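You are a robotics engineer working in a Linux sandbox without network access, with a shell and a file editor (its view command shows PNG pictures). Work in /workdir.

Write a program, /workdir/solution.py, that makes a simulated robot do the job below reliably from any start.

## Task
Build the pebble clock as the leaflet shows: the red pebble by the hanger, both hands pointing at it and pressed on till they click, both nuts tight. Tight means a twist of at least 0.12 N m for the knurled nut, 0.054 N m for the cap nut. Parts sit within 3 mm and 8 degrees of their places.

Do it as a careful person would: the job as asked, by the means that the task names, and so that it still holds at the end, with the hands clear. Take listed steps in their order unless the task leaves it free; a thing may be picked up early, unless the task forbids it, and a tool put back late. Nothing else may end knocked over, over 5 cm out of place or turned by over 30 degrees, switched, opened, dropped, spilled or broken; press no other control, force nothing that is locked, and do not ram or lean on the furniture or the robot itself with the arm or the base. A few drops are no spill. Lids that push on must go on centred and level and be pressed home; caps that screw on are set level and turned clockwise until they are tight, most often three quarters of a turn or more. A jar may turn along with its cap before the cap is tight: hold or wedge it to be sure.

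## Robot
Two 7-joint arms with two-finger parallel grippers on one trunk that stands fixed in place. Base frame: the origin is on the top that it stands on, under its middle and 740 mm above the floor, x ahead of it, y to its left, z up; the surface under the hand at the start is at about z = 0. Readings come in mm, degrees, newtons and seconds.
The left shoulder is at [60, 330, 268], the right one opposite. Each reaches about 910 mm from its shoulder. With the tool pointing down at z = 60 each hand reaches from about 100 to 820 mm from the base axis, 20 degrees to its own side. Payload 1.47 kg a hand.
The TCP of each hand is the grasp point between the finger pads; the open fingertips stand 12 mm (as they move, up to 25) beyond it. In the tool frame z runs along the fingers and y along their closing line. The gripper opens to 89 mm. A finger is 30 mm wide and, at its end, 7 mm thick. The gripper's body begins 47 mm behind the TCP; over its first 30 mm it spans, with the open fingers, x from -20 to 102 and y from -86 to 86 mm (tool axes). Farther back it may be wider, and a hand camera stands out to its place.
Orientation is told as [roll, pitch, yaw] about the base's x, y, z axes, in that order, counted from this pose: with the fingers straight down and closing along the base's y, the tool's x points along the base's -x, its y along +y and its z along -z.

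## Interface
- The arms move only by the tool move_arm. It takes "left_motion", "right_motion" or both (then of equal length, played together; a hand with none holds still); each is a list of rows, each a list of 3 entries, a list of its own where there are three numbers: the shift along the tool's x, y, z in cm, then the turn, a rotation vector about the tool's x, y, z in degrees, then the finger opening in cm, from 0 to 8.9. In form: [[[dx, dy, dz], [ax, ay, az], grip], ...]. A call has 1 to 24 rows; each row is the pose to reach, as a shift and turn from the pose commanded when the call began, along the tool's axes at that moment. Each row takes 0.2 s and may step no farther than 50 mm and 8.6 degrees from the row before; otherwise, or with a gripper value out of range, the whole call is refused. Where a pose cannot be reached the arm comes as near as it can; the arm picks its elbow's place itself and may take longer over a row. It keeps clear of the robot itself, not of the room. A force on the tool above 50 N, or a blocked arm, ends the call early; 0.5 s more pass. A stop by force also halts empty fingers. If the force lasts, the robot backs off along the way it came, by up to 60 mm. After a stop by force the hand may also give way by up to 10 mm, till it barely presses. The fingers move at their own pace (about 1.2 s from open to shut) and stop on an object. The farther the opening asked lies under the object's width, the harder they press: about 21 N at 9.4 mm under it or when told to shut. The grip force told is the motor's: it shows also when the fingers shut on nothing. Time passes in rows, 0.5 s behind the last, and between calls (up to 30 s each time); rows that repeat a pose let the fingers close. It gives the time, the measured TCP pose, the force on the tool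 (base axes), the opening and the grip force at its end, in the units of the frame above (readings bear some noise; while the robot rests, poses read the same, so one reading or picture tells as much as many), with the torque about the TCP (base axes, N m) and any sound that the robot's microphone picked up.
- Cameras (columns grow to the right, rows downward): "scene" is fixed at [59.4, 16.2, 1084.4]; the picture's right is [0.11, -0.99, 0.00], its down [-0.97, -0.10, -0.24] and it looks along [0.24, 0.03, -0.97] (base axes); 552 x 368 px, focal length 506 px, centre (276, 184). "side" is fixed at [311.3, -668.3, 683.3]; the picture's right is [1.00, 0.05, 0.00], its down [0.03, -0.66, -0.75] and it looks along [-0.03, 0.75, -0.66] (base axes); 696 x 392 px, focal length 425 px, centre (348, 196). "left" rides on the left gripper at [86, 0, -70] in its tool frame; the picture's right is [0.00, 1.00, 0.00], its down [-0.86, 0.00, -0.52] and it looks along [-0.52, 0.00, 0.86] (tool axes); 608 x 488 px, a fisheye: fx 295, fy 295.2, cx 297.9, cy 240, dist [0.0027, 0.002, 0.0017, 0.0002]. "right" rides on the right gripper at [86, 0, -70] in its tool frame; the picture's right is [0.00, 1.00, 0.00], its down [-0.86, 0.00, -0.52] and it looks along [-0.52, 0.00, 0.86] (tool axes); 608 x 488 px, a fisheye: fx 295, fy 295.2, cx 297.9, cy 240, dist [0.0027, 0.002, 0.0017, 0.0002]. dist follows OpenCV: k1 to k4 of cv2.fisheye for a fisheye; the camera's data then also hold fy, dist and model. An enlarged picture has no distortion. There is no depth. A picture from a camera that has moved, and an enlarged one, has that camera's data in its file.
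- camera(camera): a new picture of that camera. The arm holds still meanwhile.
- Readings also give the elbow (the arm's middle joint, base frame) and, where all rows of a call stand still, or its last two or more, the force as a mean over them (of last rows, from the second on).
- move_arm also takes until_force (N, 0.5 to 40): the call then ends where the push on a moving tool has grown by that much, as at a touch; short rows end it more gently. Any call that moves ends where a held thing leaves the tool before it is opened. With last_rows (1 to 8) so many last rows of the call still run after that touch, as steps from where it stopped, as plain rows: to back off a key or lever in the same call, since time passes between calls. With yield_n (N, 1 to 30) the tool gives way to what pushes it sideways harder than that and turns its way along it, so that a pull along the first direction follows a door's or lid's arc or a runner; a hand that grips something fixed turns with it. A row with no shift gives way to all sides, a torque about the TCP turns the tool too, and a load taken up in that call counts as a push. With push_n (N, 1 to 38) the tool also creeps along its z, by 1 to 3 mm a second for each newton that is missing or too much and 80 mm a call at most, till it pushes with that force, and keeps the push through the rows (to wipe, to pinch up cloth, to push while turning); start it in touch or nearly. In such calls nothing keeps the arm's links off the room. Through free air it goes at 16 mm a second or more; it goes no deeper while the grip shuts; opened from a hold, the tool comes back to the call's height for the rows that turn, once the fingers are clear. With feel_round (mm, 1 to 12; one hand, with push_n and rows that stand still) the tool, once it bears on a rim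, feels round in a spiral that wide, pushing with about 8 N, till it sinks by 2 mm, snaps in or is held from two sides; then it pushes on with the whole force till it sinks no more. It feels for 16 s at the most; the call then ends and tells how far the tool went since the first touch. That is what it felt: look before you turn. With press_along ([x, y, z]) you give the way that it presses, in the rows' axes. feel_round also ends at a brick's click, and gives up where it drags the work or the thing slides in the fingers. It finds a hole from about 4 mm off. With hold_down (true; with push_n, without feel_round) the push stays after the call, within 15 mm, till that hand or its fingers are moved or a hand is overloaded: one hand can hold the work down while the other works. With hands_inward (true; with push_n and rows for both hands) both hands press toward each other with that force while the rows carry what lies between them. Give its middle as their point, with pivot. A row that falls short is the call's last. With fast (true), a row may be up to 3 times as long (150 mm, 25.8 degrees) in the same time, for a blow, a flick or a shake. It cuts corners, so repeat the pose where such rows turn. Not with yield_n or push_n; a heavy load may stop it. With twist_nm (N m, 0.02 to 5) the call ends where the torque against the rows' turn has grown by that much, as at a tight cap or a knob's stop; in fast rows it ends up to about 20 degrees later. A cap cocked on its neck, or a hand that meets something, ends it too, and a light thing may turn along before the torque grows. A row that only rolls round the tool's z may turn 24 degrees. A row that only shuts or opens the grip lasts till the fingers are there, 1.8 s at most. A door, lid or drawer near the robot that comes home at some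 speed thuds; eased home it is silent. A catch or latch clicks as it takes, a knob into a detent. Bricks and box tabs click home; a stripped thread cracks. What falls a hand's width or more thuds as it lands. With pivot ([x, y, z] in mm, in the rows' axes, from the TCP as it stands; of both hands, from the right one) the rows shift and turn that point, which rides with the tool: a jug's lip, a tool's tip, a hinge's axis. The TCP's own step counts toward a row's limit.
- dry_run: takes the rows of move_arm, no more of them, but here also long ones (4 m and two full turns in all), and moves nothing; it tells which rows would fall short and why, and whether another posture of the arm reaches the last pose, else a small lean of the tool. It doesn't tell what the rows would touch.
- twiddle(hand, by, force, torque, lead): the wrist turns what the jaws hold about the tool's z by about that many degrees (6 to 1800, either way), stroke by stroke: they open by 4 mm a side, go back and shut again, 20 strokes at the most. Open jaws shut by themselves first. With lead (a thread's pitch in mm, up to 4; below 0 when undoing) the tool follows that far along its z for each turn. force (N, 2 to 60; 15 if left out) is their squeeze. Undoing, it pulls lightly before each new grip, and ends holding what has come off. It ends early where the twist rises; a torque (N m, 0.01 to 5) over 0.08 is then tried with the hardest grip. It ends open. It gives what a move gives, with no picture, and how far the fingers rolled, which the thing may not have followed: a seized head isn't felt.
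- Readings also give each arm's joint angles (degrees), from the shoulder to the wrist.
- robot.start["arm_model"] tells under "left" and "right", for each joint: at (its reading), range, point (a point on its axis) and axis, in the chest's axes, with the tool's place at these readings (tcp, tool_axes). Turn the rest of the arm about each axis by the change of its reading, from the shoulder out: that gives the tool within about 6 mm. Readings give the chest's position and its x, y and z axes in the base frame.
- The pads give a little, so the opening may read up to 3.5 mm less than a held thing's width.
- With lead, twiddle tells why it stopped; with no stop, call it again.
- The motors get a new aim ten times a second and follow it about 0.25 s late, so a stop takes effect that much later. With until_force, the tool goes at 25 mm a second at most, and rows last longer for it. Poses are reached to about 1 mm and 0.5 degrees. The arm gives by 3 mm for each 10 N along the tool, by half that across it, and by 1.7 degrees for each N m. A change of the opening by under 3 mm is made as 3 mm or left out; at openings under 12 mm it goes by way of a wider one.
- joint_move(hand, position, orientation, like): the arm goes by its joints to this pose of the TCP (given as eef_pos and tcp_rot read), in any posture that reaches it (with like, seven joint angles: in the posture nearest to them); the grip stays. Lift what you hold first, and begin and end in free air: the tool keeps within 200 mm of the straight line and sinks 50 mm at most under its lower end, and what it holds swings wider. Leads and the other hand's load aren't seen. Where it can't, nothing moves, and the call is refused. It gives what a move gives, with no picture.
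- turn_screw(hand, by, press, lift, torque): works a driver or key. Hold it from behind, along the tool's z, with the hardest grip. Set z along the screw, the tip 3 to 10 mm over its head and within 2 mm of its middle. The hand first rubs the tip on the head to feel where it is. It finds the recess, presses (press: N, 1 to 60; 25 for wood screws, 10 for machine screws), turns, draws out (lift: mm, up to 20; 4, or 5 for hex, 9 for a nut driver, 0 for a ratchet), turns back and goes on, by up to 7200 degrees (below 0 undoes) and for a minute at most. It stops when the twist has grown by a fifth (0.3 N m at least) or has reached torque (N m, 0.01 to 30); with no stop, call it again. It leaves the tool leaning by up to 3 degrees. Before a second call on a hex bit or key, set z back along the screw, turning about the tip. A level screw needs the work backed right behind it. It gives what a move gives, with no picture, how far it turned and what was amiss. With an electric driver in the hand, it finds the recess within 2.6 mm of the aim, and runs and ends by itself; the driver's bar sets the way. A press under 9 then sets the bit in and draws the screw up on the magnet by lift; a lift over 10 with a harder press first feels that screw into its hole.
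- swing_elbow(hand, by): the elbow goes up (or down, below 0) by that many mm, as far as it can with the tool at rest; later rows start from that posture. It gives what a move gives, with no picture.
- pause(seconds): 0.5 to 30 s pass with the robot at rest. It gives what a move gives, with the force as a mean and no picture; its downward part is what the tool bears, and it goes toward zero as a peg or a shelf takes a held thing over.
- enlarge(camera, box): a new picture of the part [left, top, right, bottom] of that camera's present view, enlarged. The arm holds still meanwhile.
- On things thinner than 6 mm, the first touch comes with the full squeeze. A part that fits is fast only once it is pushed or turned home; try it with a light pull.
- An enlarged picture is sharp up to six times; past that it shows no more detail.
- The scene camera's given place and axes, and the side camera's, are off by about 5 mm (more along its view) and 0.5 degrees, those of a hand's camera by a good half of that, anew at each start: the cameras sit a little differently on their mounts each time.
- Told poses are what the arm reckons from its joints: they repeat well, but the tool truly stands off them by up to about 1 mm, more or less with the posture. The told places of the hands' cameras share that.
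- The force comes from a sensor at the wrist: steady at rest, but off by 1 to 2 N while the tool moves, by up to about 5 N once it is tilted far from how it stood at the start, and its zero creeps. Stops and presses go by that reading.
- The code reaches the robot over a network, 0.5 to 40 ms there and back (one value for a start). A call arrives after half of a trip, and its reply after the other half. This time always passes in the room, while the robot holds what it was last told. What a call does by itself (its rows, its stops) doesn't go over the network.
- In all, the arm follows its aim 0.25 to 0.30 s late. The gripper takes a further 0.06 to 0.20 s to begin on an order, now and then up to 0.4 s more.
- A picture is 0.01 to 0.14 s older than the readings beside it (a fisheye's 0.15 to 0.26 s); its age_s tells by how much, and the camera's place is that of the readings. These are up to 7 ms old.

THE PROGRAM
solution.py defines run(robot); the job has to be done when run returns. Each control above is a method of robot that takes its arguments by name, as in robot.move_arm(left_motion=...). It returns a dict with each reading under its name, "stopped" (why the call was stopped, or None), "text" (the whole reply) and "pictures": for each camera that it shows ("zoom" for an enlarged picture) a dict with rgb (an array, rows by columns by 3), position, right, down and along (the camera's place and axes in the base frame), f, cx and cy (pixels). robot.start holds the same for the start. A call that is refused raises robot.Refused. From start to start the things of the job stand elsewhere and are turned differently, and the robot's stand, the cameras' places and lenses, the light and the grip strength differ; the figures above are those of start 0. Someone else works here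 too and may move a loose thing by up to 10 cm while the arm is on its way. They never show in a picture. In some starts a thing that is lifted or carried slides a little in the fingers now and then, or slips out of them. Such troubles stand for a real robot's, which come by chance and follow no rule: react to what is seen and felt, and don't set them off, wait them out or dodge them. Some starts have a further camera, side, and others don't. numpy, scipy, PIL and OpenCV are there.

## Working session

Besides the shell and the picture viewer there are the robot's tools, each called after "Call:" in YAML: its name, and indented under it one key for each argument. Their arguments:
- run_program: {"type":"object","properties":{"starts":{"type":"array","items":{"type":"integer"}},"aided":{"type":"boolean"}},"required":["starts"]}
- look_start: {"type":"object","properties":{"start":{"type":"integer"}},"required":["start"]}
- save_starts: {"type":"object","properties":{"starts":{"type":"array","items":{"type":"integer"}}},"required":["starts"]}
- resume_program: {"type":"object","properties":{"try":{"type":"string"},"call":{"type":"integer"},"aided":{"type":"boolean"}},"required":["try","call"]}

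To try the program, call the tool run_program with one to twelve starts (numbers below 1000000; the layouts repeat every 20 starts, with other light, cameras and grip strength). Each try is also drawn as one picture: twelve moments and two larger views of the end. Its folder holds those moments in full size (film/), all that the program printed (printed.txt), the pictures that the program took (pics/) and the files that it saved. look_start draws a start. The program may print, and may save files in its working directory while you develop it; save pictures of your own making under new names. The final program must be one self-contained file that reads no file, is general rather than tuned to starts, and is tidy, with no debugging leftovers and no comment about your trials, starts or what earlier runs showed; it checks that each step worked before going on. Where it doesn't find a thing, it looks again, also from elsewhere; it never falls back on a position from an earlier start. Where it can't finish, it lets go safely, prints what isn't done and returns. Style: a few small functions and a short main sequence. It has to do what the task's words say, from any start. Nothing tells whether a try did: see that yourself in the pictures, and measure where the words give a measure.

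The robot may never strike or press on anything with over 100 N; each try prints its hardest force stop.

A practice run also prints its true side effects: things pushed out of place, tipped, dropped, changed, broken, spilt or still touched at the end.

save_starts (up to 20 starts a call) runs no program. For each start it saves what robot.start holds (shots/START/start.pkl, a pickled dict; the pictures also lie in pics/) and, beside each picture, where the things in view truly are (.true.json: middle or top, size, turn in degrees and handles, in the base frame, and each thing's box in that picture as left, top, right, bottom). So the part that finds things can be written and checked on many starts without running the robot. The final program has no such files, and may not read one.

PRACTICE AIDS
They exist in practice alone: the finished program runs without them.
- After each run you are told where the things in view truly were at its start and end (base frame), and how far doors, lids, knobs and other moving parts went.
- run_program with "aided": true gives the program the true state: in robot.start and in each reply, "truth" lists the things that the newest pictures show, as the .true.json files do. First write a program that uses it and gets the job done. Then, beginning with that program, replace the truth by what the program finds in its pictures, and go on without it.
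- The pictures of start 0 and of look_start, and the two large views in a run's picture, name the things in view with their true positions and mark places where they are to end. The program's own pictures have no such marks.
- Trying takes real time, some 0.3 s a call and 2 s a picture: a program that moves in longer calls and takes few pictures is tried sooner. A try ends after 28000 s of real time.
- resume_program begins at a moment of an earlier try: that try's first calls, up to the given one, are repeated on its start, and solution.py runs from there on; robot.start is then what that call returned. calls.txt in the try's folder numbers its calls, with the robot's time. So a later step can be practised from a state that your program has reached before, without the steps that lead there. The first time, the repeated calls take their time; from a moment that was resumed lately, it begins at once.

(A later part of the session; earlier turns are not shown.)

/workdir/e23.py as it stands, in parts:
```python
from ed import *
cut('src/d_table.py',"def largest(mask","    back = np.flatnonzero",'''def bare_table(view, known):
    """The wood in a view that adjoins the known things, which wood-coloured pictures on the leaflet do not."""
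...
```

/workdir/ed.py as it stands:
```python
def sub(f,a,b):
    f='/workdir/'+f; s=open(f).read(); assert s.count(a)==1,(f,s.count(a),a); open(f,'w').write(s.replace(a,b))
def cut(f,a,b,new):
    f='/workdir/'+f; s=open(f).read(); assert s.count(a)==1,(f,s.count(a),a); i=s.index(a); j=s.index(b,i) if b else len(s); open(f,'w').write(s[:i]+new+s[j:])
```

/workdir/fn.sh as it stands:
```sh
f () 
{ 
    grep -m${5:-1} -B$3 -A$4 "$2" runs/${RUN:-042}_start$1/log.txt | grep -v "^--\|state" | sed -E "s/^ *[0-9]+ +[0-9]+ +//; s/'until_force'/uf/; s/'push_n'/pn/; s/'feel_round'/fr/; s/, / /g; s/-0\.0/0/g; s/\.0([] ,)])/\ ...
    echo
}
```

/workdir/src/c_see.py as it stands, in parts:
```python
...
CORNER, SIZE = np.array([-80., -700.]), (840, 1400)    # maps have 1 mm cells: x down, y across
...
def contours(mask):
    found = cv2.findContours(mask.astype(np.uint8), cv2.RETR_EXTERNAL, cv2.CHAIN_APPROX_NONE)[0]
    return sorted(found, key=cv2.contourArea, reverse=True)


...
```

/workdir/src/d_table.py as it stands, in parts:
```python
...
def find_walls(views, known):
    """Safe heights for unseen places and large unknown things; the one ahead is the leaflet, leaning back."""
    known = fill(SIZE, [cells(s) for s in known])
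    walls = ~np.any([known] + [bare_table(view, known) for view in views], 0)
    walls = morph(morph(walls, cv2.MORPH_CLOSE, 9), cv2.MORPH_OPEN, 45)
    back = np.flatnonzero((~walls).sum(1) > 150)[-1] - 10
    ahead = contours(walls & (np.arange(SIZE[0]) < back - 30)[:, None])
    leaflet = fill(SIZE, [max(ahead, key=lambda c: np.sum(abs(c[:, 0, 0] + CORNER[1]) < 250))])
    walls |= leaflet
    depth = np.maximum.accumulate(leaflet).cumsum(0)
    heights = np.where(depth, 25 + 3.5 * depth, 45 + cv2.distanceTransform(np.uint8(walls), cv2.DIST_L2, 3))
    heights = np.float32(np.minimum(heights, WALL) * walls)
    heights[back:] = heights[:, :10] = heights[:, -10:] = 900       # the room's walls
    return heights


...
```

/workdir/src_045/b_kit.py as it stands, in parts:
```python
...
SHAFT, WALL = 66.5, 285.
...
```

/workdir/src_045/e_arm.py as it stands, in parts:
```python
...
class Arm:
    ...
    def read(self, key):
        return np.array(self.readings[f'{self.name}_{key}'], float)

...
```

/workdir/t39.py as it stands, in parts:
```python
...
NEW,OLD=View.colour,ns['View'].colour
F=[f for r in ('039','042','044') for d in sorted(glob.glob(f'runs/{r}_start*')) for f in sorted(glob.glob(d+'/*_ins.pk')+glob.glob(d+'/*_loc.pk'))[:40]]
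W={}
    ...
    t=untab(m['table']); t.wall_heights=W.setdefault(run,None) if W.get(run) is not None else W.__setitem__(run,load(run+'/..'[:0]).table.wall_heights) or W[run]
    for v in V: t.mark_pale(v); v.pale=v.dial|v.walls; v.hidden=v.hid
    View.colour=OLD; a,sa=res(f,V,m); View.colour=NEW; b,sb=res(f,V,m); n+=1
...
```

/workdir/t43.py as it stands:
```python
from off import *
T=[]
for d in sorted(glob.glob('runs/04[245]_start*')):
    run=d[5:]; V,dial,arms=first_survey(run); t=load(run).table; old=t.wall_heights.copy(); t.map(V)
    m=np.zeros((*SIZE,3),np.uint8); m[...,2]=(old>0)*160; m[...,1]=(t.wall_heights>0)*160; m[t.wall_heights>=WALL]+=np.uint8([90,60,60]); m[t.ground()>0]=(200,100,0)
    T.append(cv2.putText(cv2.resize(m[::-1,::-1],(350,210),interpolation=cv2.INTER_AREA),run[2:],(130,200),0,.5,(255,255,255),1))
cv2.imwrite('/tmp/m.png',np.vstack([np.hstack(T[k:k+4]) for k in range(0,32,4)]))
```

View /tmp/m.png

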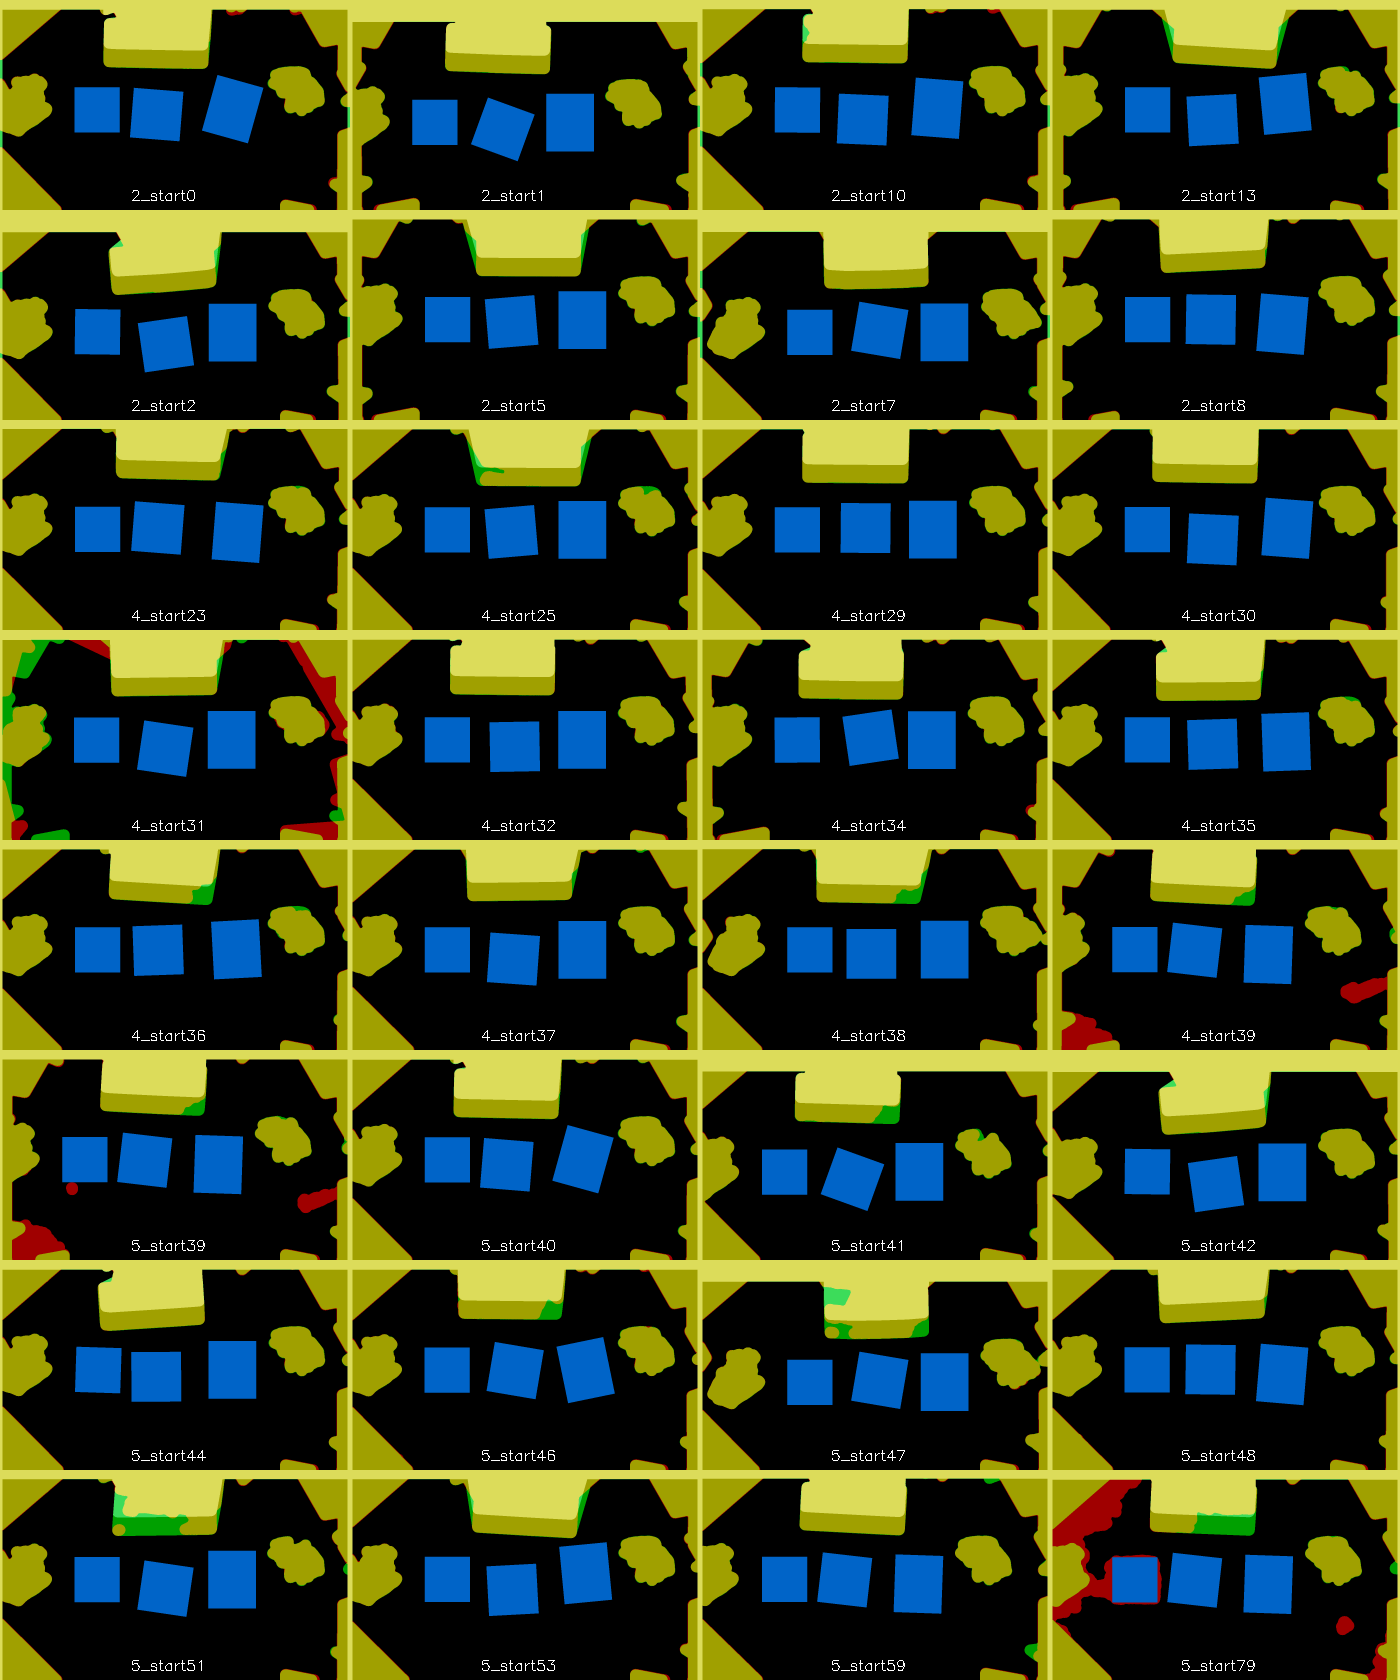

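```bash
cd /workdir && cat > e24.py <<'EOF'
from ed import *
cut('src/d_table.py',"    ahead = contours(","    depth = np",'''    labels = cv2.connectedComponents(np.uint8(walls & (np.arange(SIZE[0]) < back - 30)[:, None]))[1]
    leaflet = labels == 1 + np.bincount(labels[:, 450:-450].ravel(), minlength=2)[1:].argmax()
''')
EOF
python3 e24.py; python3 t43.py; python3 -c "
import cv2; im=cv2.imread('/tmp/m.png'); cv2.imwrite('/tmp/m.png',cv2.resize(im,None,fx=.6,fy=.6,interpolation=cv2.INTER_AREA))"
sed -i "s#src_044#src_045#; s#('039','042','044')#('042','044','045')#; s#; v.pale=v.dial|v.walls##" t39.py
export OMP_NUM_THREADS=1 OPENBLAS_NUM_THREADS=1; (timeout 500 python3 t39.py 0 > /tmp/a0.txt 2>&1 &  timeout 500 python3 t39.py 1 > /tmp/a1.txt 2>&1; wait); sort /tmp/a0.txt /tmp/a1.txt
```

```text
042_start0/0687_loc.pk 0.74 0.69 ('blac', [391.3, 147.6, -18.7]) ('grey', [405.3, 153.5, -7.0])
044_start32/0197_loc.pk 0.43 0.53 ('hour', [232.2, -110.4, 2.1]) ('hour', [231.4, -110.4, -0.3])
044_start36/0207_loc.pk 0.53 0.46 ('hour', [505.6, -143.8, 9.9]) ('hour', [502.6, -120.6, 19.6])
045_start42/0514_ins.pk 0.0 0.24 ('grey', [263.3, -17.0, 94.5]) ('grey', [263.2, -17.1, 94.4])
045_start79/0218_loc.pk 0.0 0.46 ('blac', [506.6, -83.7, 11.4]) ('hour', [513.1, -76.3, 7.3])
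163
163
```

View /tmp/m.png

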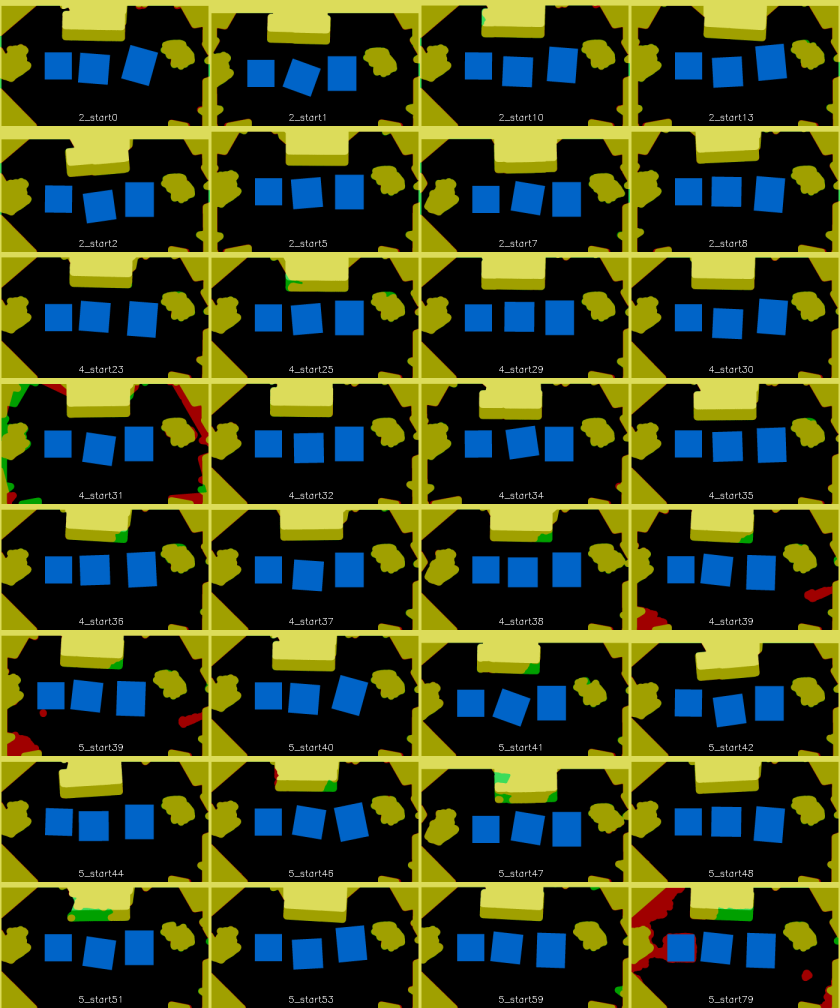

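```bash
cd /workdir && cat > e25.py <<'EOF'
from ed import *
sub('src/d_table.py','''    heights = np.where(depth, 25 + 3.5 * depth, 45 + cv2.distanceTransform(np.uint8(walls), cv2.DIST_L2, 3))
    heights = np.float32(np.minimum(heights, WALL) * walls)
''','''    others = walls * (45 + cv2.distanceTransform(np.uint8(walls), cv2.DIST_L2, 3))
    heights = np.float32(np.minimum(np.where(depth, 25 + 3.5 * depth, others), WALL))
''')
EOF
python3 e25.py; . ./fn.sh; RUN=045 W=190 f 41 'red pebble is no longer' 3 0 4;  RUN=045 W=190 f 51 'not where it was let' 14 4; RUN=045 W=190 f 59 'FITTED hour' 16 0
```

```text
PLAN red pe [311.8 -72.9 10.1] t160 h-100 r yaw -85 lean -10 roll 0 off 9 depth 1.2 w 25.4 hold 1.7 -> None [491 -174 34] yaw -85 tip 0 t169 short 0 cost [inf inf inf 34.3] 23.2s
inspect #293 red pe [311.8 -72.9 10.1] t160 h-100 n 0 sc 0.00 fill -1.00 NO ('d' [0 0 0] [0 0 0]) | true d[1 0.6 0.4] t160 y-39.0
Looking again: the red pebble is no longer where it was
PLAN red pe [311.8 -73.1 10.2] t159 h-100 r yaw -100 lean -10 roll 0 off 12.5 depth 1.2 w 26.4 hold 1.5 -> None [517 -361 31] yaw -100 tip 10 t179 short 0 cost [inf inf inf 39.1] 10.6s
inspect #338 red pe [311.8 -73.1 10.2] t159 h-100 n 0 sc 0.00 fill 0.29 NO ('d' [0 0 0] [0 0 0]) | true d[1.1 0.5 0.4] t160 y-39.0
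Looking again: the red pebble is no longer where it was
PLAN red pe [311.8 -72.9 10.1] t160 h-101 r yaw -86 lean -10 roll 0 off 12.5 depth 1.2 w 25.5 hold 0.8 -> None [504 -237 38] yaw -71 tip 35 t135 short 0 cost [inf inf inf 47.5] 11.8s
inspect #380 red pe [311.8 -72.9 10.1] t160 h-101 n 0 sc 0.00 fill 0.26 NO ('d' [0 0 0] [0 0 0]) | true d[1.1 0.7 0.4] t160 y-39.0
Looking again: the red pebble is no longer where it was
PLAN red pe [311.8 -73 10.3] t161 h-99 r yaw -99 lean -10 roll 0 off 12.5 depth 2 w 26.2 hold 1.6 -> None [498 -270 31] yaw -114 tip 10 t179 short 0 cost [inf inf inf 44.7] 28.7s
inspect #422 red pe [311.8 -73 10.3] t161 h-99 n 0 sc 0.00 fill 0.40 NO ('d' [0 0 0] [0 0 0]) | true d[1.1 0.4 0.6] t160 y-39.0
Looking again: the red pebble is no longer where it was

dial [284.4 37 0] 171.7 ('true' [283.4 38] 172)
inspect #391 black  [294.3 104 92.9] t0 h-163 n 47 sc 0.53 fill 1.00 OK ('d' [0.2 0.1 0] [0 -3 5]) | true d[-2.9 0.9 -3] t4 y-165.0
#392 r 2 {uf: 4} [292.8 103.7 73.3] [0 3 170] F [0.1 0.3 -0.7] g21.9/23 
#397 r 12 {uf: 2.5} [293.4 103.8 67.3] [0 3 170] F [-0.1 0.4 -0.1] g21.9/22  STOP8 touch
#398 r 5 {pn: 4} [293.6 104.1 67.2] [0 3 170] F [-0.8 -1.2 3.9] g21.9/22 
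#399 r 7 {uf: 2.5} [293.5 104.1 67.3] [0 3 170] F [-0.1 0.2 0.3] g21.9/22  STOP3 touch
#400 r 5 {pn: 8 fr: 2.5} [290.9 102.8 64.3] [0 3 169] F [0.2 0.4 7] g21.9/22  the right : [-3 -1.8 -2.8]
#401 r 5 {uf: 2.5} [290.2 102 64.7] [0 3 169] F [0.2 0.9 0.3] g21.9/22  STOP2 touch
#402 r 5 {pn: 10} [290.4 102.9 64.3] [0 3 169] F [-0.4 -0.6 9.4] g21.9/23 
#403 r 5 {pn: 1} [288.7 101.8 64.7] [0 3 169] F [0.7 1.5 2] g21.9/22 
#404 r 1 {} [289.3 101.2 62.9] [0 3 169] F [-0.2 0.4 -0.7] g31.6/0 
dial [284.3 36.9 0] 171.6 ('true' [283.4 38] 172)
inspect #407 black  [294.3 104.2 43] t0 h-168 n 16 sc 0.00 fill -1.00 NO ('d' [0 0 4.2] [0 0 5]) | true none
locate dark [294 104 43] 5 l [('bla' 0 0.32) ('gre' 0 0.32) ('hou' 0 0.41)] -> None  26s
Looking again: the black pebble is not where it was let go
strays 9 loose 12 fitted 3
locate dark [295 512 9] 5 l [('bla' 0 0.05) ('gre' 0 0.04) ('hou' 0 0.09)] -> None  63s
locate dark [507 207 9] 4 l [] -> None  17s
locate dark [267 125 43] 4 l [('bla' 0.81 0.42) ('gre' 0.56 0.3) ('hou' 0 0.25)] -> black  [265.9 119.7 44.8] t71 h-116 | true d[1 -0.1 0.2] t71 y-17 21s

inspect #705 hour h [319.3 117.9 78.8] t0 h-97 n 32 sc 0.60 fill 0.97 OK ('d' [0.7 0.1 0] [0 0 -8]) | true d[1.3 2.1 -0.3] t1 y175.0
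#710 r 8 {uf: 2} [326.9 117.3 97.6] [-5 34 -83] F [0.5 -0.1 1.5] g14.1/22 [z71 t5 y169] STOP6 touch
gauge [0.1 0.1 0.9]
#712 r 2 {uf: 4} [322.6 116.3 101] [-5 34 -83] F [0.2 -0.3 0.7] g14.1/23 [z75 t6 y169]
#714 r 22 {uf: 2.5} [321.7 117.4 83] [-5 34 -83] F [-0.3 0.2 1.2] g14.1/23 [z57 t5 y169] STOP18 touch
#715 r 5 {pn: 4} [321.8 117.1 83.1] [-5 34 -83] F [-0.6 1.4 4.3] g14.1/22 [z57 t5 y169]
#716 r 9 {uf: 2.5} [321.7 117.3 83] [-5 34 -83] F [-0.2 0.8 1.2] g14.1/22 [z57 t5 y169] STOP4 touch
#717 r 5 {pn: 8 fr: 2.5} [321 117.4 75.6] [-5 34 -84] F [-0.9 0.5 3.6] g14.1/22 [z49 t4 y168] the right : [-0.6 0.1 -7.2] STOP5 it sank and bears again or is held from two sides
#718 r 2 {uf: 2.5} [321 117.4 75.5] [-5 34 -84] F [-1 0.3 4.6] g14.1/22 [z49 t4 y168]
inspect #719 hour h [318.8 120 49.4] t0 h-97 n 7 sc 0.00 fill -1.00 NO ('d' [0 0 0] [0 0 0]) | true d[2 1.7 0.4] t4 y168.0
#720 r 5 {pn: 12} [321.1 117.4 75] [-5 34 -83] F [-3.9 -3 12.6] g14.1/23 [z48 t4 y168]
#721 r 5 {pn: 16} [320.8 117.5 74] [-5 34 -83] F [-4.5 -5 16.3] g14.1/22 [z48 t3 y168] heard: snap
#722 r 5 {pn: 1} [320.7 117.5 73.9] [-5 34 -83] F [0.3 0.4 -1.8] g14.1/22 [z48 t2 y167]
#723 r 1 {} [320.9 117.5 74.8] [-5 34 -83] F [0.3 -0.4 0.7] g23.9/0 [z48 t0 y168]
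dial [319.5 118.8 0] 263.5 ('true' [318.5 118.4] 264)
inspect #726 hour h [319.5 118.8 47.5] t0 h-97 n 82 sc 0.76 fill 0.95 OK ('d' [0.4 -0.1 0] [0 0 -6]) | true d[1.5 0.6 -0.5] t0 y168.0
FITTED hour h [319.9 118.6 47.5] t0 h-103 14
```

```bash
cd /workdir && python3 - <<'EOF'
import cv2,numpy as np
F=['runs/045_start41/0293_ins.jpg','runs/045_start41/0338_ins.jpg','runs/045_start51/0391_ins.jpg','runs/045_start59/0705_ins.jpg','runs/045_start59/0719_ins.jpg','runs/045_start59/0726_ins.jpg']
I=[cv2.resize(cv2.imread(f),(450,450),interpolation=cv2.INTER_AREA) for f in F]
cv2.imwrite('/tmp/m.png',np.vstack([np.hstack(I[:3]),np.hstack(I[3:])]))
EOF
for d in runs/04[45]_start*; do echo -n "${d:6}: "; grep -h "inspect.*\(hour\|minute\)" $d/log.txt | awk '$0!~/XX/' | python3 -c "
import sys,re
for l in sys.stdin:
    m=re.search(r'#\d+ (\w).*?\[.*?, .*?, (.*?)\].* n (\d+) sc (\S+) fill \S+ (\w+) \(.d., \[.*?\], \[.*?, .*?, (.*?)\]',l)
    if float(m[2])>40: print('%s%.0f:n%s,%s,%+.0f'%(m[1],float(m[2]),m[3],m[4][1:],float(m[6])),end=' ')
print()"; done
```

```text
44_start23: h79:n89,.82,+0 h49:n4,.00,+0 h48:n19,.83,+1 m82:n85,.87,-1 m58:n68,.93,-0 m57:n76,.92,+1 
44_start25: h78:n62,.81,-1 h48:n78,.81,-0 m82:n20,.86,+3 m58:n7,.00,+0 m57:n20,.73,+2 
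44_start29: h78:n69,.68,+2 h48:n87,.86,+2 h48:n106,.85,+2 m82:n81,.78,-0 m58:n58,.92,-0 m57:n84,.91,+1 
44_start30: h78:n50,.61,+1 h48:n35,.63,-1 h48:n91,.80,+1 m82:n87,.88,+1 m58:n72,.92,+0 m57:n72,.92,+0 
44_start31: h80:n5,.00,+0 h49:n1,.00,+0 h48:n35,.74,+0 m82:n19,.85,+1 m58:n5,.00,+0 m57:n28,.86,+0 
44_start32: h79:n20,.64,+0 h49:n0,.00,+0 h48:n68,.83,+0 m82:n27,.71,-0 m59:n6,.00,+0 m57:n40,.78,-2 
44_start34: h79:n60,.85,+0 h50:n2,.00,+0 h48:n18,.80,+1 m82:n18,.81,-1 m58:n14,.89,-0 m57:n47,.84,-1 
44_start35: h78:n11,.71,+1 h49:n2,.00,+0 h48:n38,.66,+1 m82:n18,.89,-2 m58:n8,.00,+0 m57:n26,.82,-2 
44_start36: h78:n57,.82,+1 h49:n2,.00,+0 h48:n18,.86,+1 m83:n23,.93,+1 m59:n7,.00,+0 m57:n32,.80,+2 
44_start37: h79:n7,.00,+0 h48:n4,.00,+0 h48:n41,.70,+0 m82:n86,.89,-2 m58:n70,.93,+0 m57:n73,.91,-0 
44_start38: h78:n7,.00,+0 h48:n43,.94,+0 h48:n70,.89,+0 m82:n26,.72,-0 m59:n8,.00,+0 m57:n38,.77,-1 
44_start39: 
45_start39: h78:n6,.00,+0 h48:n100,.85,+0 m82:n20,.89,-1 m59:n7,.00,+0 m57:n28,.74,-0 
45_start40: h79:n14,.66,+0 h48:n1,.00,+0 h48:n86,.88,+0 m82:n61,.73,+1 m58:n61,.92,+1 m57:n83,.90,+1 
45_start41: h79:n25,.55,-5 h48:n10,.00,-0 h48:n47,.84,+2 m83:n18,.63,+1 m59:n9,.00,+0 m57:n36,.83,+1 
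45_start42: h78:n95,.83,+1 h49:n79,.79,+0 h48:n20,.87,+1 m83:n17,.92,+2 m59:n7,.00,+0 m57:n22,.79,+1 
45_start44: h78:n8,.00,+0 h49:n1,.00,+0 h48:n41,.68,-1 m83:n20,.86,-2 m58:n4,.00,+0 m57:n24,.85,-2 
45_start46: h79:n11,.62,-0 h49:n3,.00,+0 h48:n48,.80,-1 h48:n31,.00,-17 m83:n0,.00,+0 m60:n2,.00,+0 m57:n17,.76,-1 m57:n37,.83,+2 
45_start47: h78:n52,.81,+1 h49:n60,.92,+1 h48:n75,.88,-0 m81:n88,.86,+2 m58:n68,.96,-0 m57:n73,.93,+1 
45_start48: h79:n11,.65,-4 h49:n1,.00,+0 h48:n30,.79,-5 m82:n12,.00,+0 m57:n3,.00,+0 m57:n22,.81,-2 
45_start51: h79:n7,.00,+0 h49:n4,.00,+0 h48:n35,.71,-0 m82:n16,.84,-1 m58:n5,.00,+0 m57:n27,.82,-1 
45_start53: h79:n6,.00,+0 h49:n2,.00,+0 h48:n35,.73,-2 m83:n17,.80,+3 m57:n31,.86,+3 
45_start59: h78:n55,.62,-4 h48:n57,.00,-41 h42:n33,.88,-1 h79:n32,.60,-8 h49:n7,.00,+0 h48:n82,.76,-6 m81:n24,.41,-1 m58:n9,.00,+0 m57:n45,.81,-1 
45_start79: 
```

View /tmp/m.png

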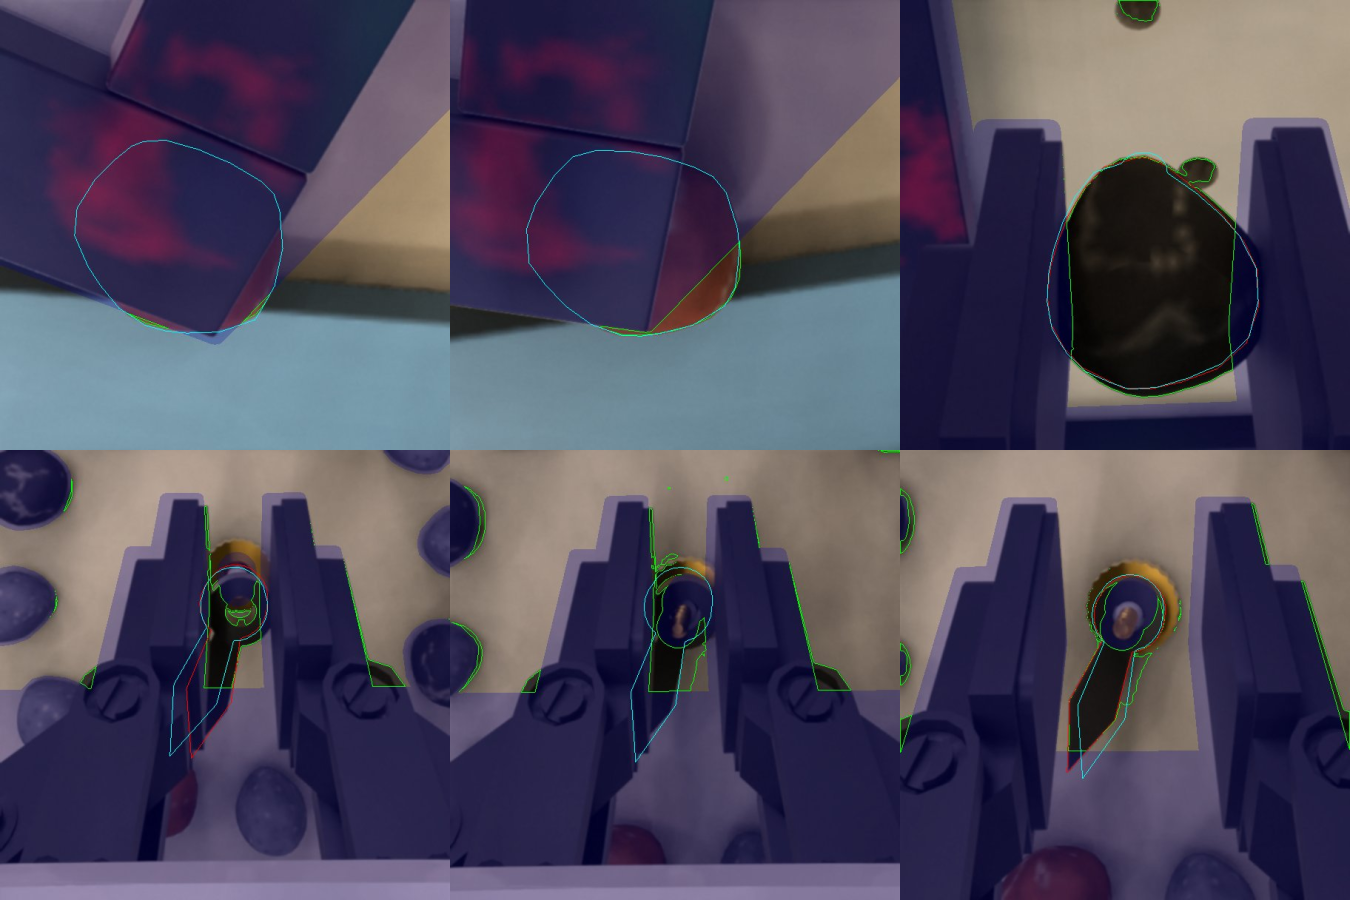

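```bash
cd /workdir && . ./fn.sh; RUN=045 W=175 f 59 'PLAN hour' 0 26; RUN=045 W=175 f 46 'PLAN hour' 5 0 1 >/dev/null; RUN=045 W=175 f 46 'FITTED hour' 18 0;  RUN=045 W=175 f 46 'FITTED minute' 22 0
```

```text
PLAN hour h [178.1 -93.5 7.2] t26 h-28 l yaw -183 lean 0 roll -1 off 12.5 depth 2 w 14.9 hold 2 -> [0 0] [319 119 73] yaw -254 tip 26 t0 short 0 cost [60.8] 4.1s
inspect #643 hour h [178.1 -93.5 7.2] t26 h-28 n 109 sc 0.69 fill 0.94 OK ('d' [-1.1 -0.8 -0.1] [0 -1 1]) | true d[0.4 0.2 0.5] t25 y-113.0
#648 l 3 {uf: 4} [164.4 -94 30.2] [-1 0 177] F [-1.2 0.5 -0.7] g23.6/0 [z13 t25 y-113]
#649 l 1 {} [164.4 -94 30.1] [-1 0 177] F [-1.1 0.5 -0.6] g14.1/21 [z13 t25 y-114]
#650 l 3 {uf: 6} [164 -94.9 104.1] [-1 0 177] F [-1.2 0.5 -0.9] g14.1/22 [z87 t24 y-114]
dial [319.2 119.2 0] 263.6 ('true' [317.5 118.4] 264)
inspect #655 hour h [318.3 117.3 78.5] t1 h-96 n 55 sc 0.62 fill 0.97 OK ('d' [3 0 0] [0 -3 -4]) | true d[2.5 -2.7 -1.6] t2 y173.0
#660 l 8 {uf: 2} [314.4 122.9 97.3] [2 -23 101] F [-1.6 1.3 -0.8] g14.1/22 [z72 t3 y169] STOP8 touch
gauge [-0.5 2.3 -1.3]
#662 l 2 {uf: 4} [318.7 126.7 100.4] [2 -23 101] F [-1.6 1.3 -1] g14.1/21 [z75 t3 y169]
#664 l 22 {uf: 2.5} [318.6 126.7 96.9] [2 -24 101] F [-1.4 1.3 -0.4] g14.1/22 [z71 t2 y169] STOP5 touch
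#665 l 5 {pn: 4} [318.9 126.5 96.9] [2 -24 101] F [-2.6 2.7 5] g14.1/21 [z71 t2 y169]
#666 l 21 {uf: 2.5} [318.9 126.4 96.9] [2 -24 101] F [-1.4 1.2 -0.5] g14.1/21 [z71 t2 y169] STOP3 touch
#667 l 5 {pn: 8 fr: 2.5} [318.2 132.9 90.2] [2 -24 100] F [-1.6 2.4 -0.3] g14.1/21 [z73 t30 y171] the left : [-0.9 6.2 -6.8] STOP5 it sank and bears again or is held from two 
#668 l 15 {uf: 2.5} [318.5 132.4 90.5] [2 -24 100] F [-1.4 1.7 -0.4] g14.1/21 [z73 t31 y171] STOP3 touch
#669 l 5 {pn: 8 fr: 4} [316.4 135.9 66.3] [2 -23 100] F [-1.2 2.2 -0.1] g14.1/21 [z54 t52 y175] the left : [-2.1 3.7 -23.9] STOP5 it sank and bears again or is held from two s
#670 l 2 {uf: 2.5} [316.4 135.8 66.4] [2 -23 100] F [-1.1 2 -0.1] g14.1/20 [z54 t52 y175]
inspect #671 hour h [316.4 130.5 39] t0 h-97 n 0 sc 0.00 fill -1.00 NO ('d' [0 0 0] [0 0 0]) | true d[-3.6 -2.8 1.1] t0 y97.0
#672 l 5 {pn: 12} [316.6 135.8 65.9] [2 -23 100] F [-4.4 5.5 11.8] g14.1/21 [z54 t53 y175]
#673 l 5 {pn: 16} [316.7 135.8 65.9] [2 -23 100] F [-5.4 6.3 14.7] g14.1/21 [z54 t53 y175]
#674 l 5 {pn: 20} [316.8 135.7 65.8] [2 -23 100] F [-6.8 7.6 20.4] g14.1/21 [z54 t53 y176]
#675 l 5 {pn: 1} [316.8 135.8 65.9] [2 -23 100] F [-1.2 2 0.2] g14.1/21 [z54 t53 y176]
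#676 l 1 {} [316.8 135.7 65.9] [2 -23 100] F [-1.2 1.3 -0.6] g24.3/0 [z48 t37 y167]
dial [319.5 118.1 0] 263.7 ('true' [317.5 118.4] 264)
inspect #679 hour h [319.5 118.1 47.5] t0 h-97 n 57 sc 0.00 fill 0.45 NO ('d' [0.4 0.4 5.9] [0 2 -41]) | true d[1.4 -13.8 5.8] t37 y167.0
locate dark [319 118 48] 3 l [('bla' 0 0.22) ('gre' 0 0.24) ('hou' 0.76 0.69)] -> hour h [314 135.5 42.5] t37 h-116 | true d[0.9 0.8 0.7] t37 y167 16s

#658 l 8 {uf: 2.5} [306 36 79.9] [0 -1 13] F [1.3 -0.1 0.7] g14.0/23 [z56 t2 y-100] STOP3 touch
#659 l 5 {pn: 8 fr: 2.5} [305.9 36.1 72.5] [0 -2 13] F [1.2 0.1 1.6] g14.0/23 [z50 t3 y-100] the left : [0.1 0.1 -7.3] STOP5 it sank and bears again or is held from two sides
#660 l 2 {uf: 2.5} [306 35.9 72.6] [0 -2 13] F [1.1 0 1.1] g14.0/23 [z50 t3 y-100] STOP2 touch
inspect #661 hour h [318.3 38.8 48.7] t1 h-10 n 3 sc 0.00 fill -1.00 NO ('d' [0 0 0] [0 0 0]) | true d[0.4 0.2 -1.1] t3 y-100.0
#662 l 5 {pn: 12} [306.3 35.7 71.8] [0 -2 13] F [-3.1 4.6 12.8] g14.0/24 [z49 t2 y-100]
#663 l 5 {pn: 16} [306.8 36.1 70.3] [0 -2 13] F [-2.9 5.3 14.4] g14.0/23 [z48 t0 y-100]
#664 l 5 {pn: 20} [307.2 35.7 67] [0 -2 13] F [-3.2 6.8 19.2] g14.0/24 [z48 t0 y-100]
#665 l 5 {pn: 1} [306.7 36 67.4] [0 -2 13] F [1.4 -0.2 1.5] g14.0/24 [z49 t0 y-100]
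#666 l 1 {} [306.4 36.1 66.3] [0 -2 13] F [1 -0.2 0] g24.3/0 [z49 t0 y-100]
dial [317.4 39 0] 350.2 ('true' [317.7 38.5] -10)
inspect #669 hour h [317.4 39 47.5] t0 h-10 n 48 sc 0.80 fill 0.89 OK ('d' [0 0.3 0.9] [1 0 -1]) | true d[0.6 0.5 -0.7] t0 y-100.0
dial [317.3 39.1 0] 350.4 ('true' [317.7 38.5] -10)
#678 l 8 {uf: 2.5} [317.3 38.9 78] [0 0 0] F [1.1 -0.1 0.3] g8.4/0 [z49 t0 y-100] STOP6 touch
#679 l 5 {pn: 14} [317.9 38.5 76.6] [0 0 0] F [-3.3 4.6 14.6] g9.2/2 [z47 t0 y-100] heard: snap
#680 l 5 {pn: 1} [317.6 39 76.8] [0 0 0] F [1.4 0.1 0.1] g8.4/0 [z48 t0 y-100]
dial [317.2 39.1 0] 350.4 ('true' [317.7 38.5] -10)
inspect #684 hour h [317.2 39.1 47.5] t1 h-10 n 31 sc 0.00 fill 0.70 NO ('d' [0.1 0.3 0.7] [0 0 -17]) | true d[-2 -3.8 0] t0 y-100.0
FITTED hour h [317.2 39.1 47.5] t1 h-10 14

gauge [0.8 0.2 -0.3]
#708 r 2 {uf: 4} [319 38.7 99.1] [-1 -31 13] F [-0.1 -0.1 -0.4] g14.0/23 [z74 t1 y-98]
#713 r 15 {uf: 2.5} [318.8 40.2 96.2] [-1 -31 13] F [0 -0.2 0.2] g14.0/22 [z71 t0 y-98] STOP6 touch
#714 r 5 {pn: 4} [318.4 40.2 96.2] [-1 -31 13] F [-0.7 -1.6 4.3] g14.0/23 [z71 t0 y-98]
#715 r 13 {uf: 2.5} [318.4 40.1 96.2] [-1 -31 13] F [0 -0.1 -0.1] g14.0/23 [z71 t0 y-98] STOP3 touch
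#716 r 5 {pn: 8 fr: 2.5} [314 39.3 85.1] [-2 -32 14] F [0.7 0.2 0.2] g14.0/23 [z60 t10 y-100] the right : [-4.6 -1.1 -11] STOP5 it sank and bears again or is held from two sid
#717 r 4 {uf: 2.5} [314 39.3 85.1] [-2 -32 14] F [0.4 0 -0.2] g14.0/23 [z60 t10 y-100] STOP2 touch
inspect #718 minute [315.7 39.1 59.6] t1 h-10 n 2 sc 0.00 fill -1.00 NO ('d' [0 0 0] [0 0 0]) | true d[-0.2 0.2 -0.1] t10 y-100.0
#719 r 5 {pn: 12} [313.9 39.4 80.4] [-1 -32 14] F [-2.4 -5.1 11.9] g14.0/22 [z56 t7 y-100]
#720 r 5 {pn: 16} [314 39.4 79.9] [-1 -32 14] F [-3.2 -7 16.2] g14.0/23 [z56 t7 y-100]
#721 r 5 {pn: 20} [314.1 39.5 79.7] [-2 -32 14] F [-3.9 -8 19.2] g14.0/22 [z55 t7 y-100]
#722 r 5 {pn: 1} [314.2 39.3 80.5] [-2 -32 14] F [-0.3 -0.9 2.4] g14.0/23 [z56 t7 y-100]
#723 r 1 {} [313.6 39.3 79.3] [-1 -32 14] F [0 -0.2 -0.3] g24.3/0 [z57 t6 y-101]
dial [318 39.2 0] 350.3 ('true' [316.7 39.5] -10)
inspect #726 minute [318 39.2 57.3] t0 h-10 n 17 sc 0.76 fill 0.90 OK ('d' [-0.1 0.3 -0.7] [0 0 -1]) | true d[1 0.4 -0.4] t6 y-101.0
dial [318 39.2 0] 350.4 ('true' [316.7 39.5] -10)
#735 r 6 {uf: 2.5} [318.3 39.2 88.3] [0 0 0] F [-0.2 -0.3 0.2] g8.4/0 [z58 t0 y-98] STOP4 touch
#736 r 5 {pn: 14} [318.2 40.1 86.8] [0 0 0] F [-3.1 -5.2 13.8] g9.2/1 [z57 t0 y-97] heard: snap
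#737 r 5 {pn: 1} [318.2 39.8 87] [0 0 0] F [0.2 -0.5 0.2] g8.4/0 [z57 t0 y-97]
dial [317.3 39 0] 350.4 ('true' [316.7 39.5] -10)
inspect #741 minute [317.3 39 57.3] t0 h-10 n 37 sc 0.83 fill 0.98 OK ('d' [0.1 0.7 -0.1] [0 0 2]) | true d[0.5 0.3 0] t0 y-97.0
FITTED minute [317.4 39.7 57.2] t1 h-8 15
```

```bash
cd /workdir && python3 - <<'EOF'
import glob,re
for f in sorted(glob.glob('runs/0[34]*/log.txt')):
    L=open(f).read().split('\n')
    for i,l in enumerate(L):
        if "'push_n': 14}" in l:
            print(f[5:-8],[ (re.search(r"'push_n': (\d+)",x) or [0,'t'])[1]+(re.search(r'\[z.*?\]',x) or [''])[0]+('snap' if 'snap' in x else '') for x in L[i-1:i+5] if '[z' in x])
print()
rows=[]
for f in sorted(glob.glob('runs/04[245]*/log.txt')):
    L=open(f).read().split('\n'); dy=None
    for l in L:
        m=re.search(r" dial \[.*?\] (\S+) \('true', \[.*?\], (\S+)\)",l)
        if m: dy=(float(m[1]),float(m[2]))
        m=re.search(r"inspect #\d+ (hour|minute).*?\[.*?, .*?, (.*?)\] t\d+ h(\S+) n (\d+) sc (\S+) fill \S+ OK \('d', \[(.*?)\], \[.*?, .*?, (.*?)\]\) \| true d\[(.*?)\] t\S+ y(\S+)",l)
        if m and float(m[2]) in (47.5,57.3):
            e=(float(m[3])+float(m[7])-float(m[9])-90+180)%360-180
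            rows.append((m[1][0],int(m[4]),float(m[5]),round(e)))
print(sorted(rows,key=lambda r:-abs(r[3]))[:14],len(rows))
EOF
```

```text
043_start5 []
045_start46 ['t[z49.0 t0 y-100.0]', '14[z47.0 t0 y-100.0]snap', '1[z48.0 t0 y-100.0]']
045_start46 ['t[z58.0 t0 y-98.0]', '14[z57.0 t0 y-97.0]snap', '1[z57.0 t0 y-97.0]']

[('h', 37, 0.8, -3), ('h', 30, 0.79, -2), ('m', 22, 0.81, -2), ('h', 35, 0.73, -2), ('h', 132, 0.86, 1), ('h', 50, 0.72, -1), ('m', 34, 0.77, 1), ('h', 39, 0.58, -1), ('m', 28, 0.8, -1), ('h', 79, 0.86, 1), ('m', 73, 0.92, 1), ('m', 20, 0.73, -1), ('h', 106, 0.85, -1), ('m', 72, 0.92, -1)] 58
```

```bash
cd /workdir && python3 - <<'EOF'
import glob,re
rows=[]
for f in sorted(glob.glob('runs/04[245]*/log.txt')):
    L=open(f).read().split('\n')
    for i,l in enumerate(L):
        m=re.search(r"inspect #\d+ (hour|minute).*?\[.*?, .*?, (.*?)\] t\d+ h(\S+) n (\d+) sc (\S+) fill \S+ (OK|NO) \('d', \[(.*?),.*?\], \[.*?, (.*?), (.*?)\]\) \| true d\[(.*?), (.*?), ",l)
        if m and float(m[2])>70:
            nxt=' '.join(L[i:i+12]); fr=nxt.count('feel_round')
            rows.append('%s %s n%s dx%+.1f ry%+.0f rz%+.0f e%.1f f%d'%(m[1][0],m[5],m[4],float(m[7]),float(m[8]),float(m[9]),(float(m[10])**2+float(m[11])**2)**.5,fr))
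rows.sort(); print(' | '.join(rows))
EOF
```

```text
h 0.00 n10 dx+0.3 ry+0 rz-1 e0.6 f1 | h 0.00 n4 dx+0.0 ry+0 rz+0 e1.2 f1 | h 0.00 n5 dx+0.0 ry+0 rz+0 e0.9 f2 | h 0.00 n6 dx+0.0 ry+0 rz+0 e0.4 f1 | h 0.00 n6 dx+0.0 ry+0 rz+0 e0.5 f0 | h 0.00 n7 dx+0.0 ry+0 rz+0 e0.4 f1 | h 0.00 n7 dx+0.0 ry+0 rz+0 e0.6 f1 | h 0.00 n7 dx+0.0 ry+0 rz+0 e0.8 f0 | h 0.00 n7 dx+0.0 ry+0 rz+0 e1.3 f0 | h 0.00 n8 dx+0.0 ry+0 rz+0 e0.6 f1 | h 0.00 n8 dx+0.0 ry+0 rz+0 e0.8 f0 | h 0.55 n25 dx+4.0 ry-0 rz-5 e1.6 f2 | h 0.60 n32 dx+0.7 ry+0 rz-8 e2.5 f1 | h 0.61 n50 dx+0.5 ry+1 rz+1 e0.9 f0 | h 0.62 n11 dx-1.2 ry+1 rz-0 e1.5 f1 | h 0.62 n55 dx+3.0 ry-3 rz-4 e3.7 f2 | h 0.63 n11 dx+0.2 ry+0 rz-0 e1.1 f1 | h 0.64 n20 dx+1.7 ry+0 rz+0 e0.7 f1 | h 0.65 n11 dx+1.2 ry-0 rz-4 e1.6 f0 | h 0.66 n14 dx-1.3 ry-0 rz+0 e0.4 f0 | h 0.68 n69 dx+1.2 ry-0 rz+2 e1.2 f1 | h 0.71 n11 dx+0.9 ry-1 rz+1 e0.9 f0 | h 0.78 n13 dx-3.1 ry-1 rz-0 e1.9 f0 | h 0.81 n52 dx-0.2 ry+1 rz+1 e0.8 f1 | h 0.81 n62 dx-1.1 ry+3 rz-1 e0.2 f1 | h 0.82 n57 dx-0.1 ry+3 rz+1 e1.1 f0 | h 0.82 n89 dx-0.1 ry+4 rz+0 e1.4 f1 | h 0.83 n95 dx+1.6 ry+4 rz+1 e0.6 f0 | h 0.85 n60 dx-0.0 ry+4 rz+0 e1.2 f0 | h 0.87 n59 dx-0.5 ry+0 rz+0 e1.1 f1 | m 0.00 n0 dx+0.0 ry+0 rz+0 e0.2 f1 | m 0.00 n0 dx+0.0 ry+0 rz+0 e1.7 f1 | m 0.00 n12 dx+1.0 ry+0 rz+0 e0.8 f1 | m 0.41 n24 dx-1.1 ry-1 rz-1 e1.0 f1 | m 0.42 n21 dx+0.5 ry+0 rz-1 e1.6 f0 | m 0.63 n18 dx-0.2 ry+0 rz+1 e1.3 f1 | m 0.65 n21 dx+0.6 ry+0 rz+3 e2.2 f1 | m 0.70 n19 dx-0.4 ry-0 rz-1 e3.5 f0 | m 0.71 n27 dx-1.5 ry-1 rz-0 e1.4 f1 | m 0.72 n26 dx-1.1 ry-1 rz-0 e1.3 f0 | m 0.73 n61 dx+0.1 ry+2 rz+1 e0.5 f1 | m 0.78 n81 dx-1.0 ry-1 rz-0 e1.3 f1 | m 0.80 n17 dx-0.9 ry+1 rz+3 e1.1 f1 | m 0.81 n18 dx+0.9 ry-2 rz-1 e1.6 f1 | m 0.84 n16 dx-0.5 ry+0 rz-1 e1.6 f0 | m 0.85 n19 dx+0.7 ry-0 rz+1 e0.6 f1 | m 0.86 n20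 dx+0.1 ry+0 rz-2 e1.1 f1 | m 0.86 n20 dx+0.3 ry+0 rz+3 e2.3 f0 | m 0.86 n88 dx-1.5 ry-2 rz+2 e1.5 f1 | m 0.87 n85 dx-0.5 ry-1 rz-1 e2.4 f1 | m 0.88 n87 dx+0.2 ry+1 rz+1 e0.5 f0 | m 0.89 n18 dx+0.6 ry+0 rz-2 e1.5 f0 | m 0.89 n20 dx-0.3 ry+0 rz-1 e0.9 f0 | m 0.89 n84 dx-0.1 ry+0 rz-0 e0.4 f1 | m 0.89 n86 dx-0.7 ry+1 rz-2 e1.1 f1 | m 0.91 n89 dx-1.1 ry-0 rz+0 e1.1 f1 | m 0.92 n17 dx-0.3 ry-0 rz+2 e0.4 f0 | m 0.93 n23 dx-0.5 ry+0 rz+1 e1.7 f0
```

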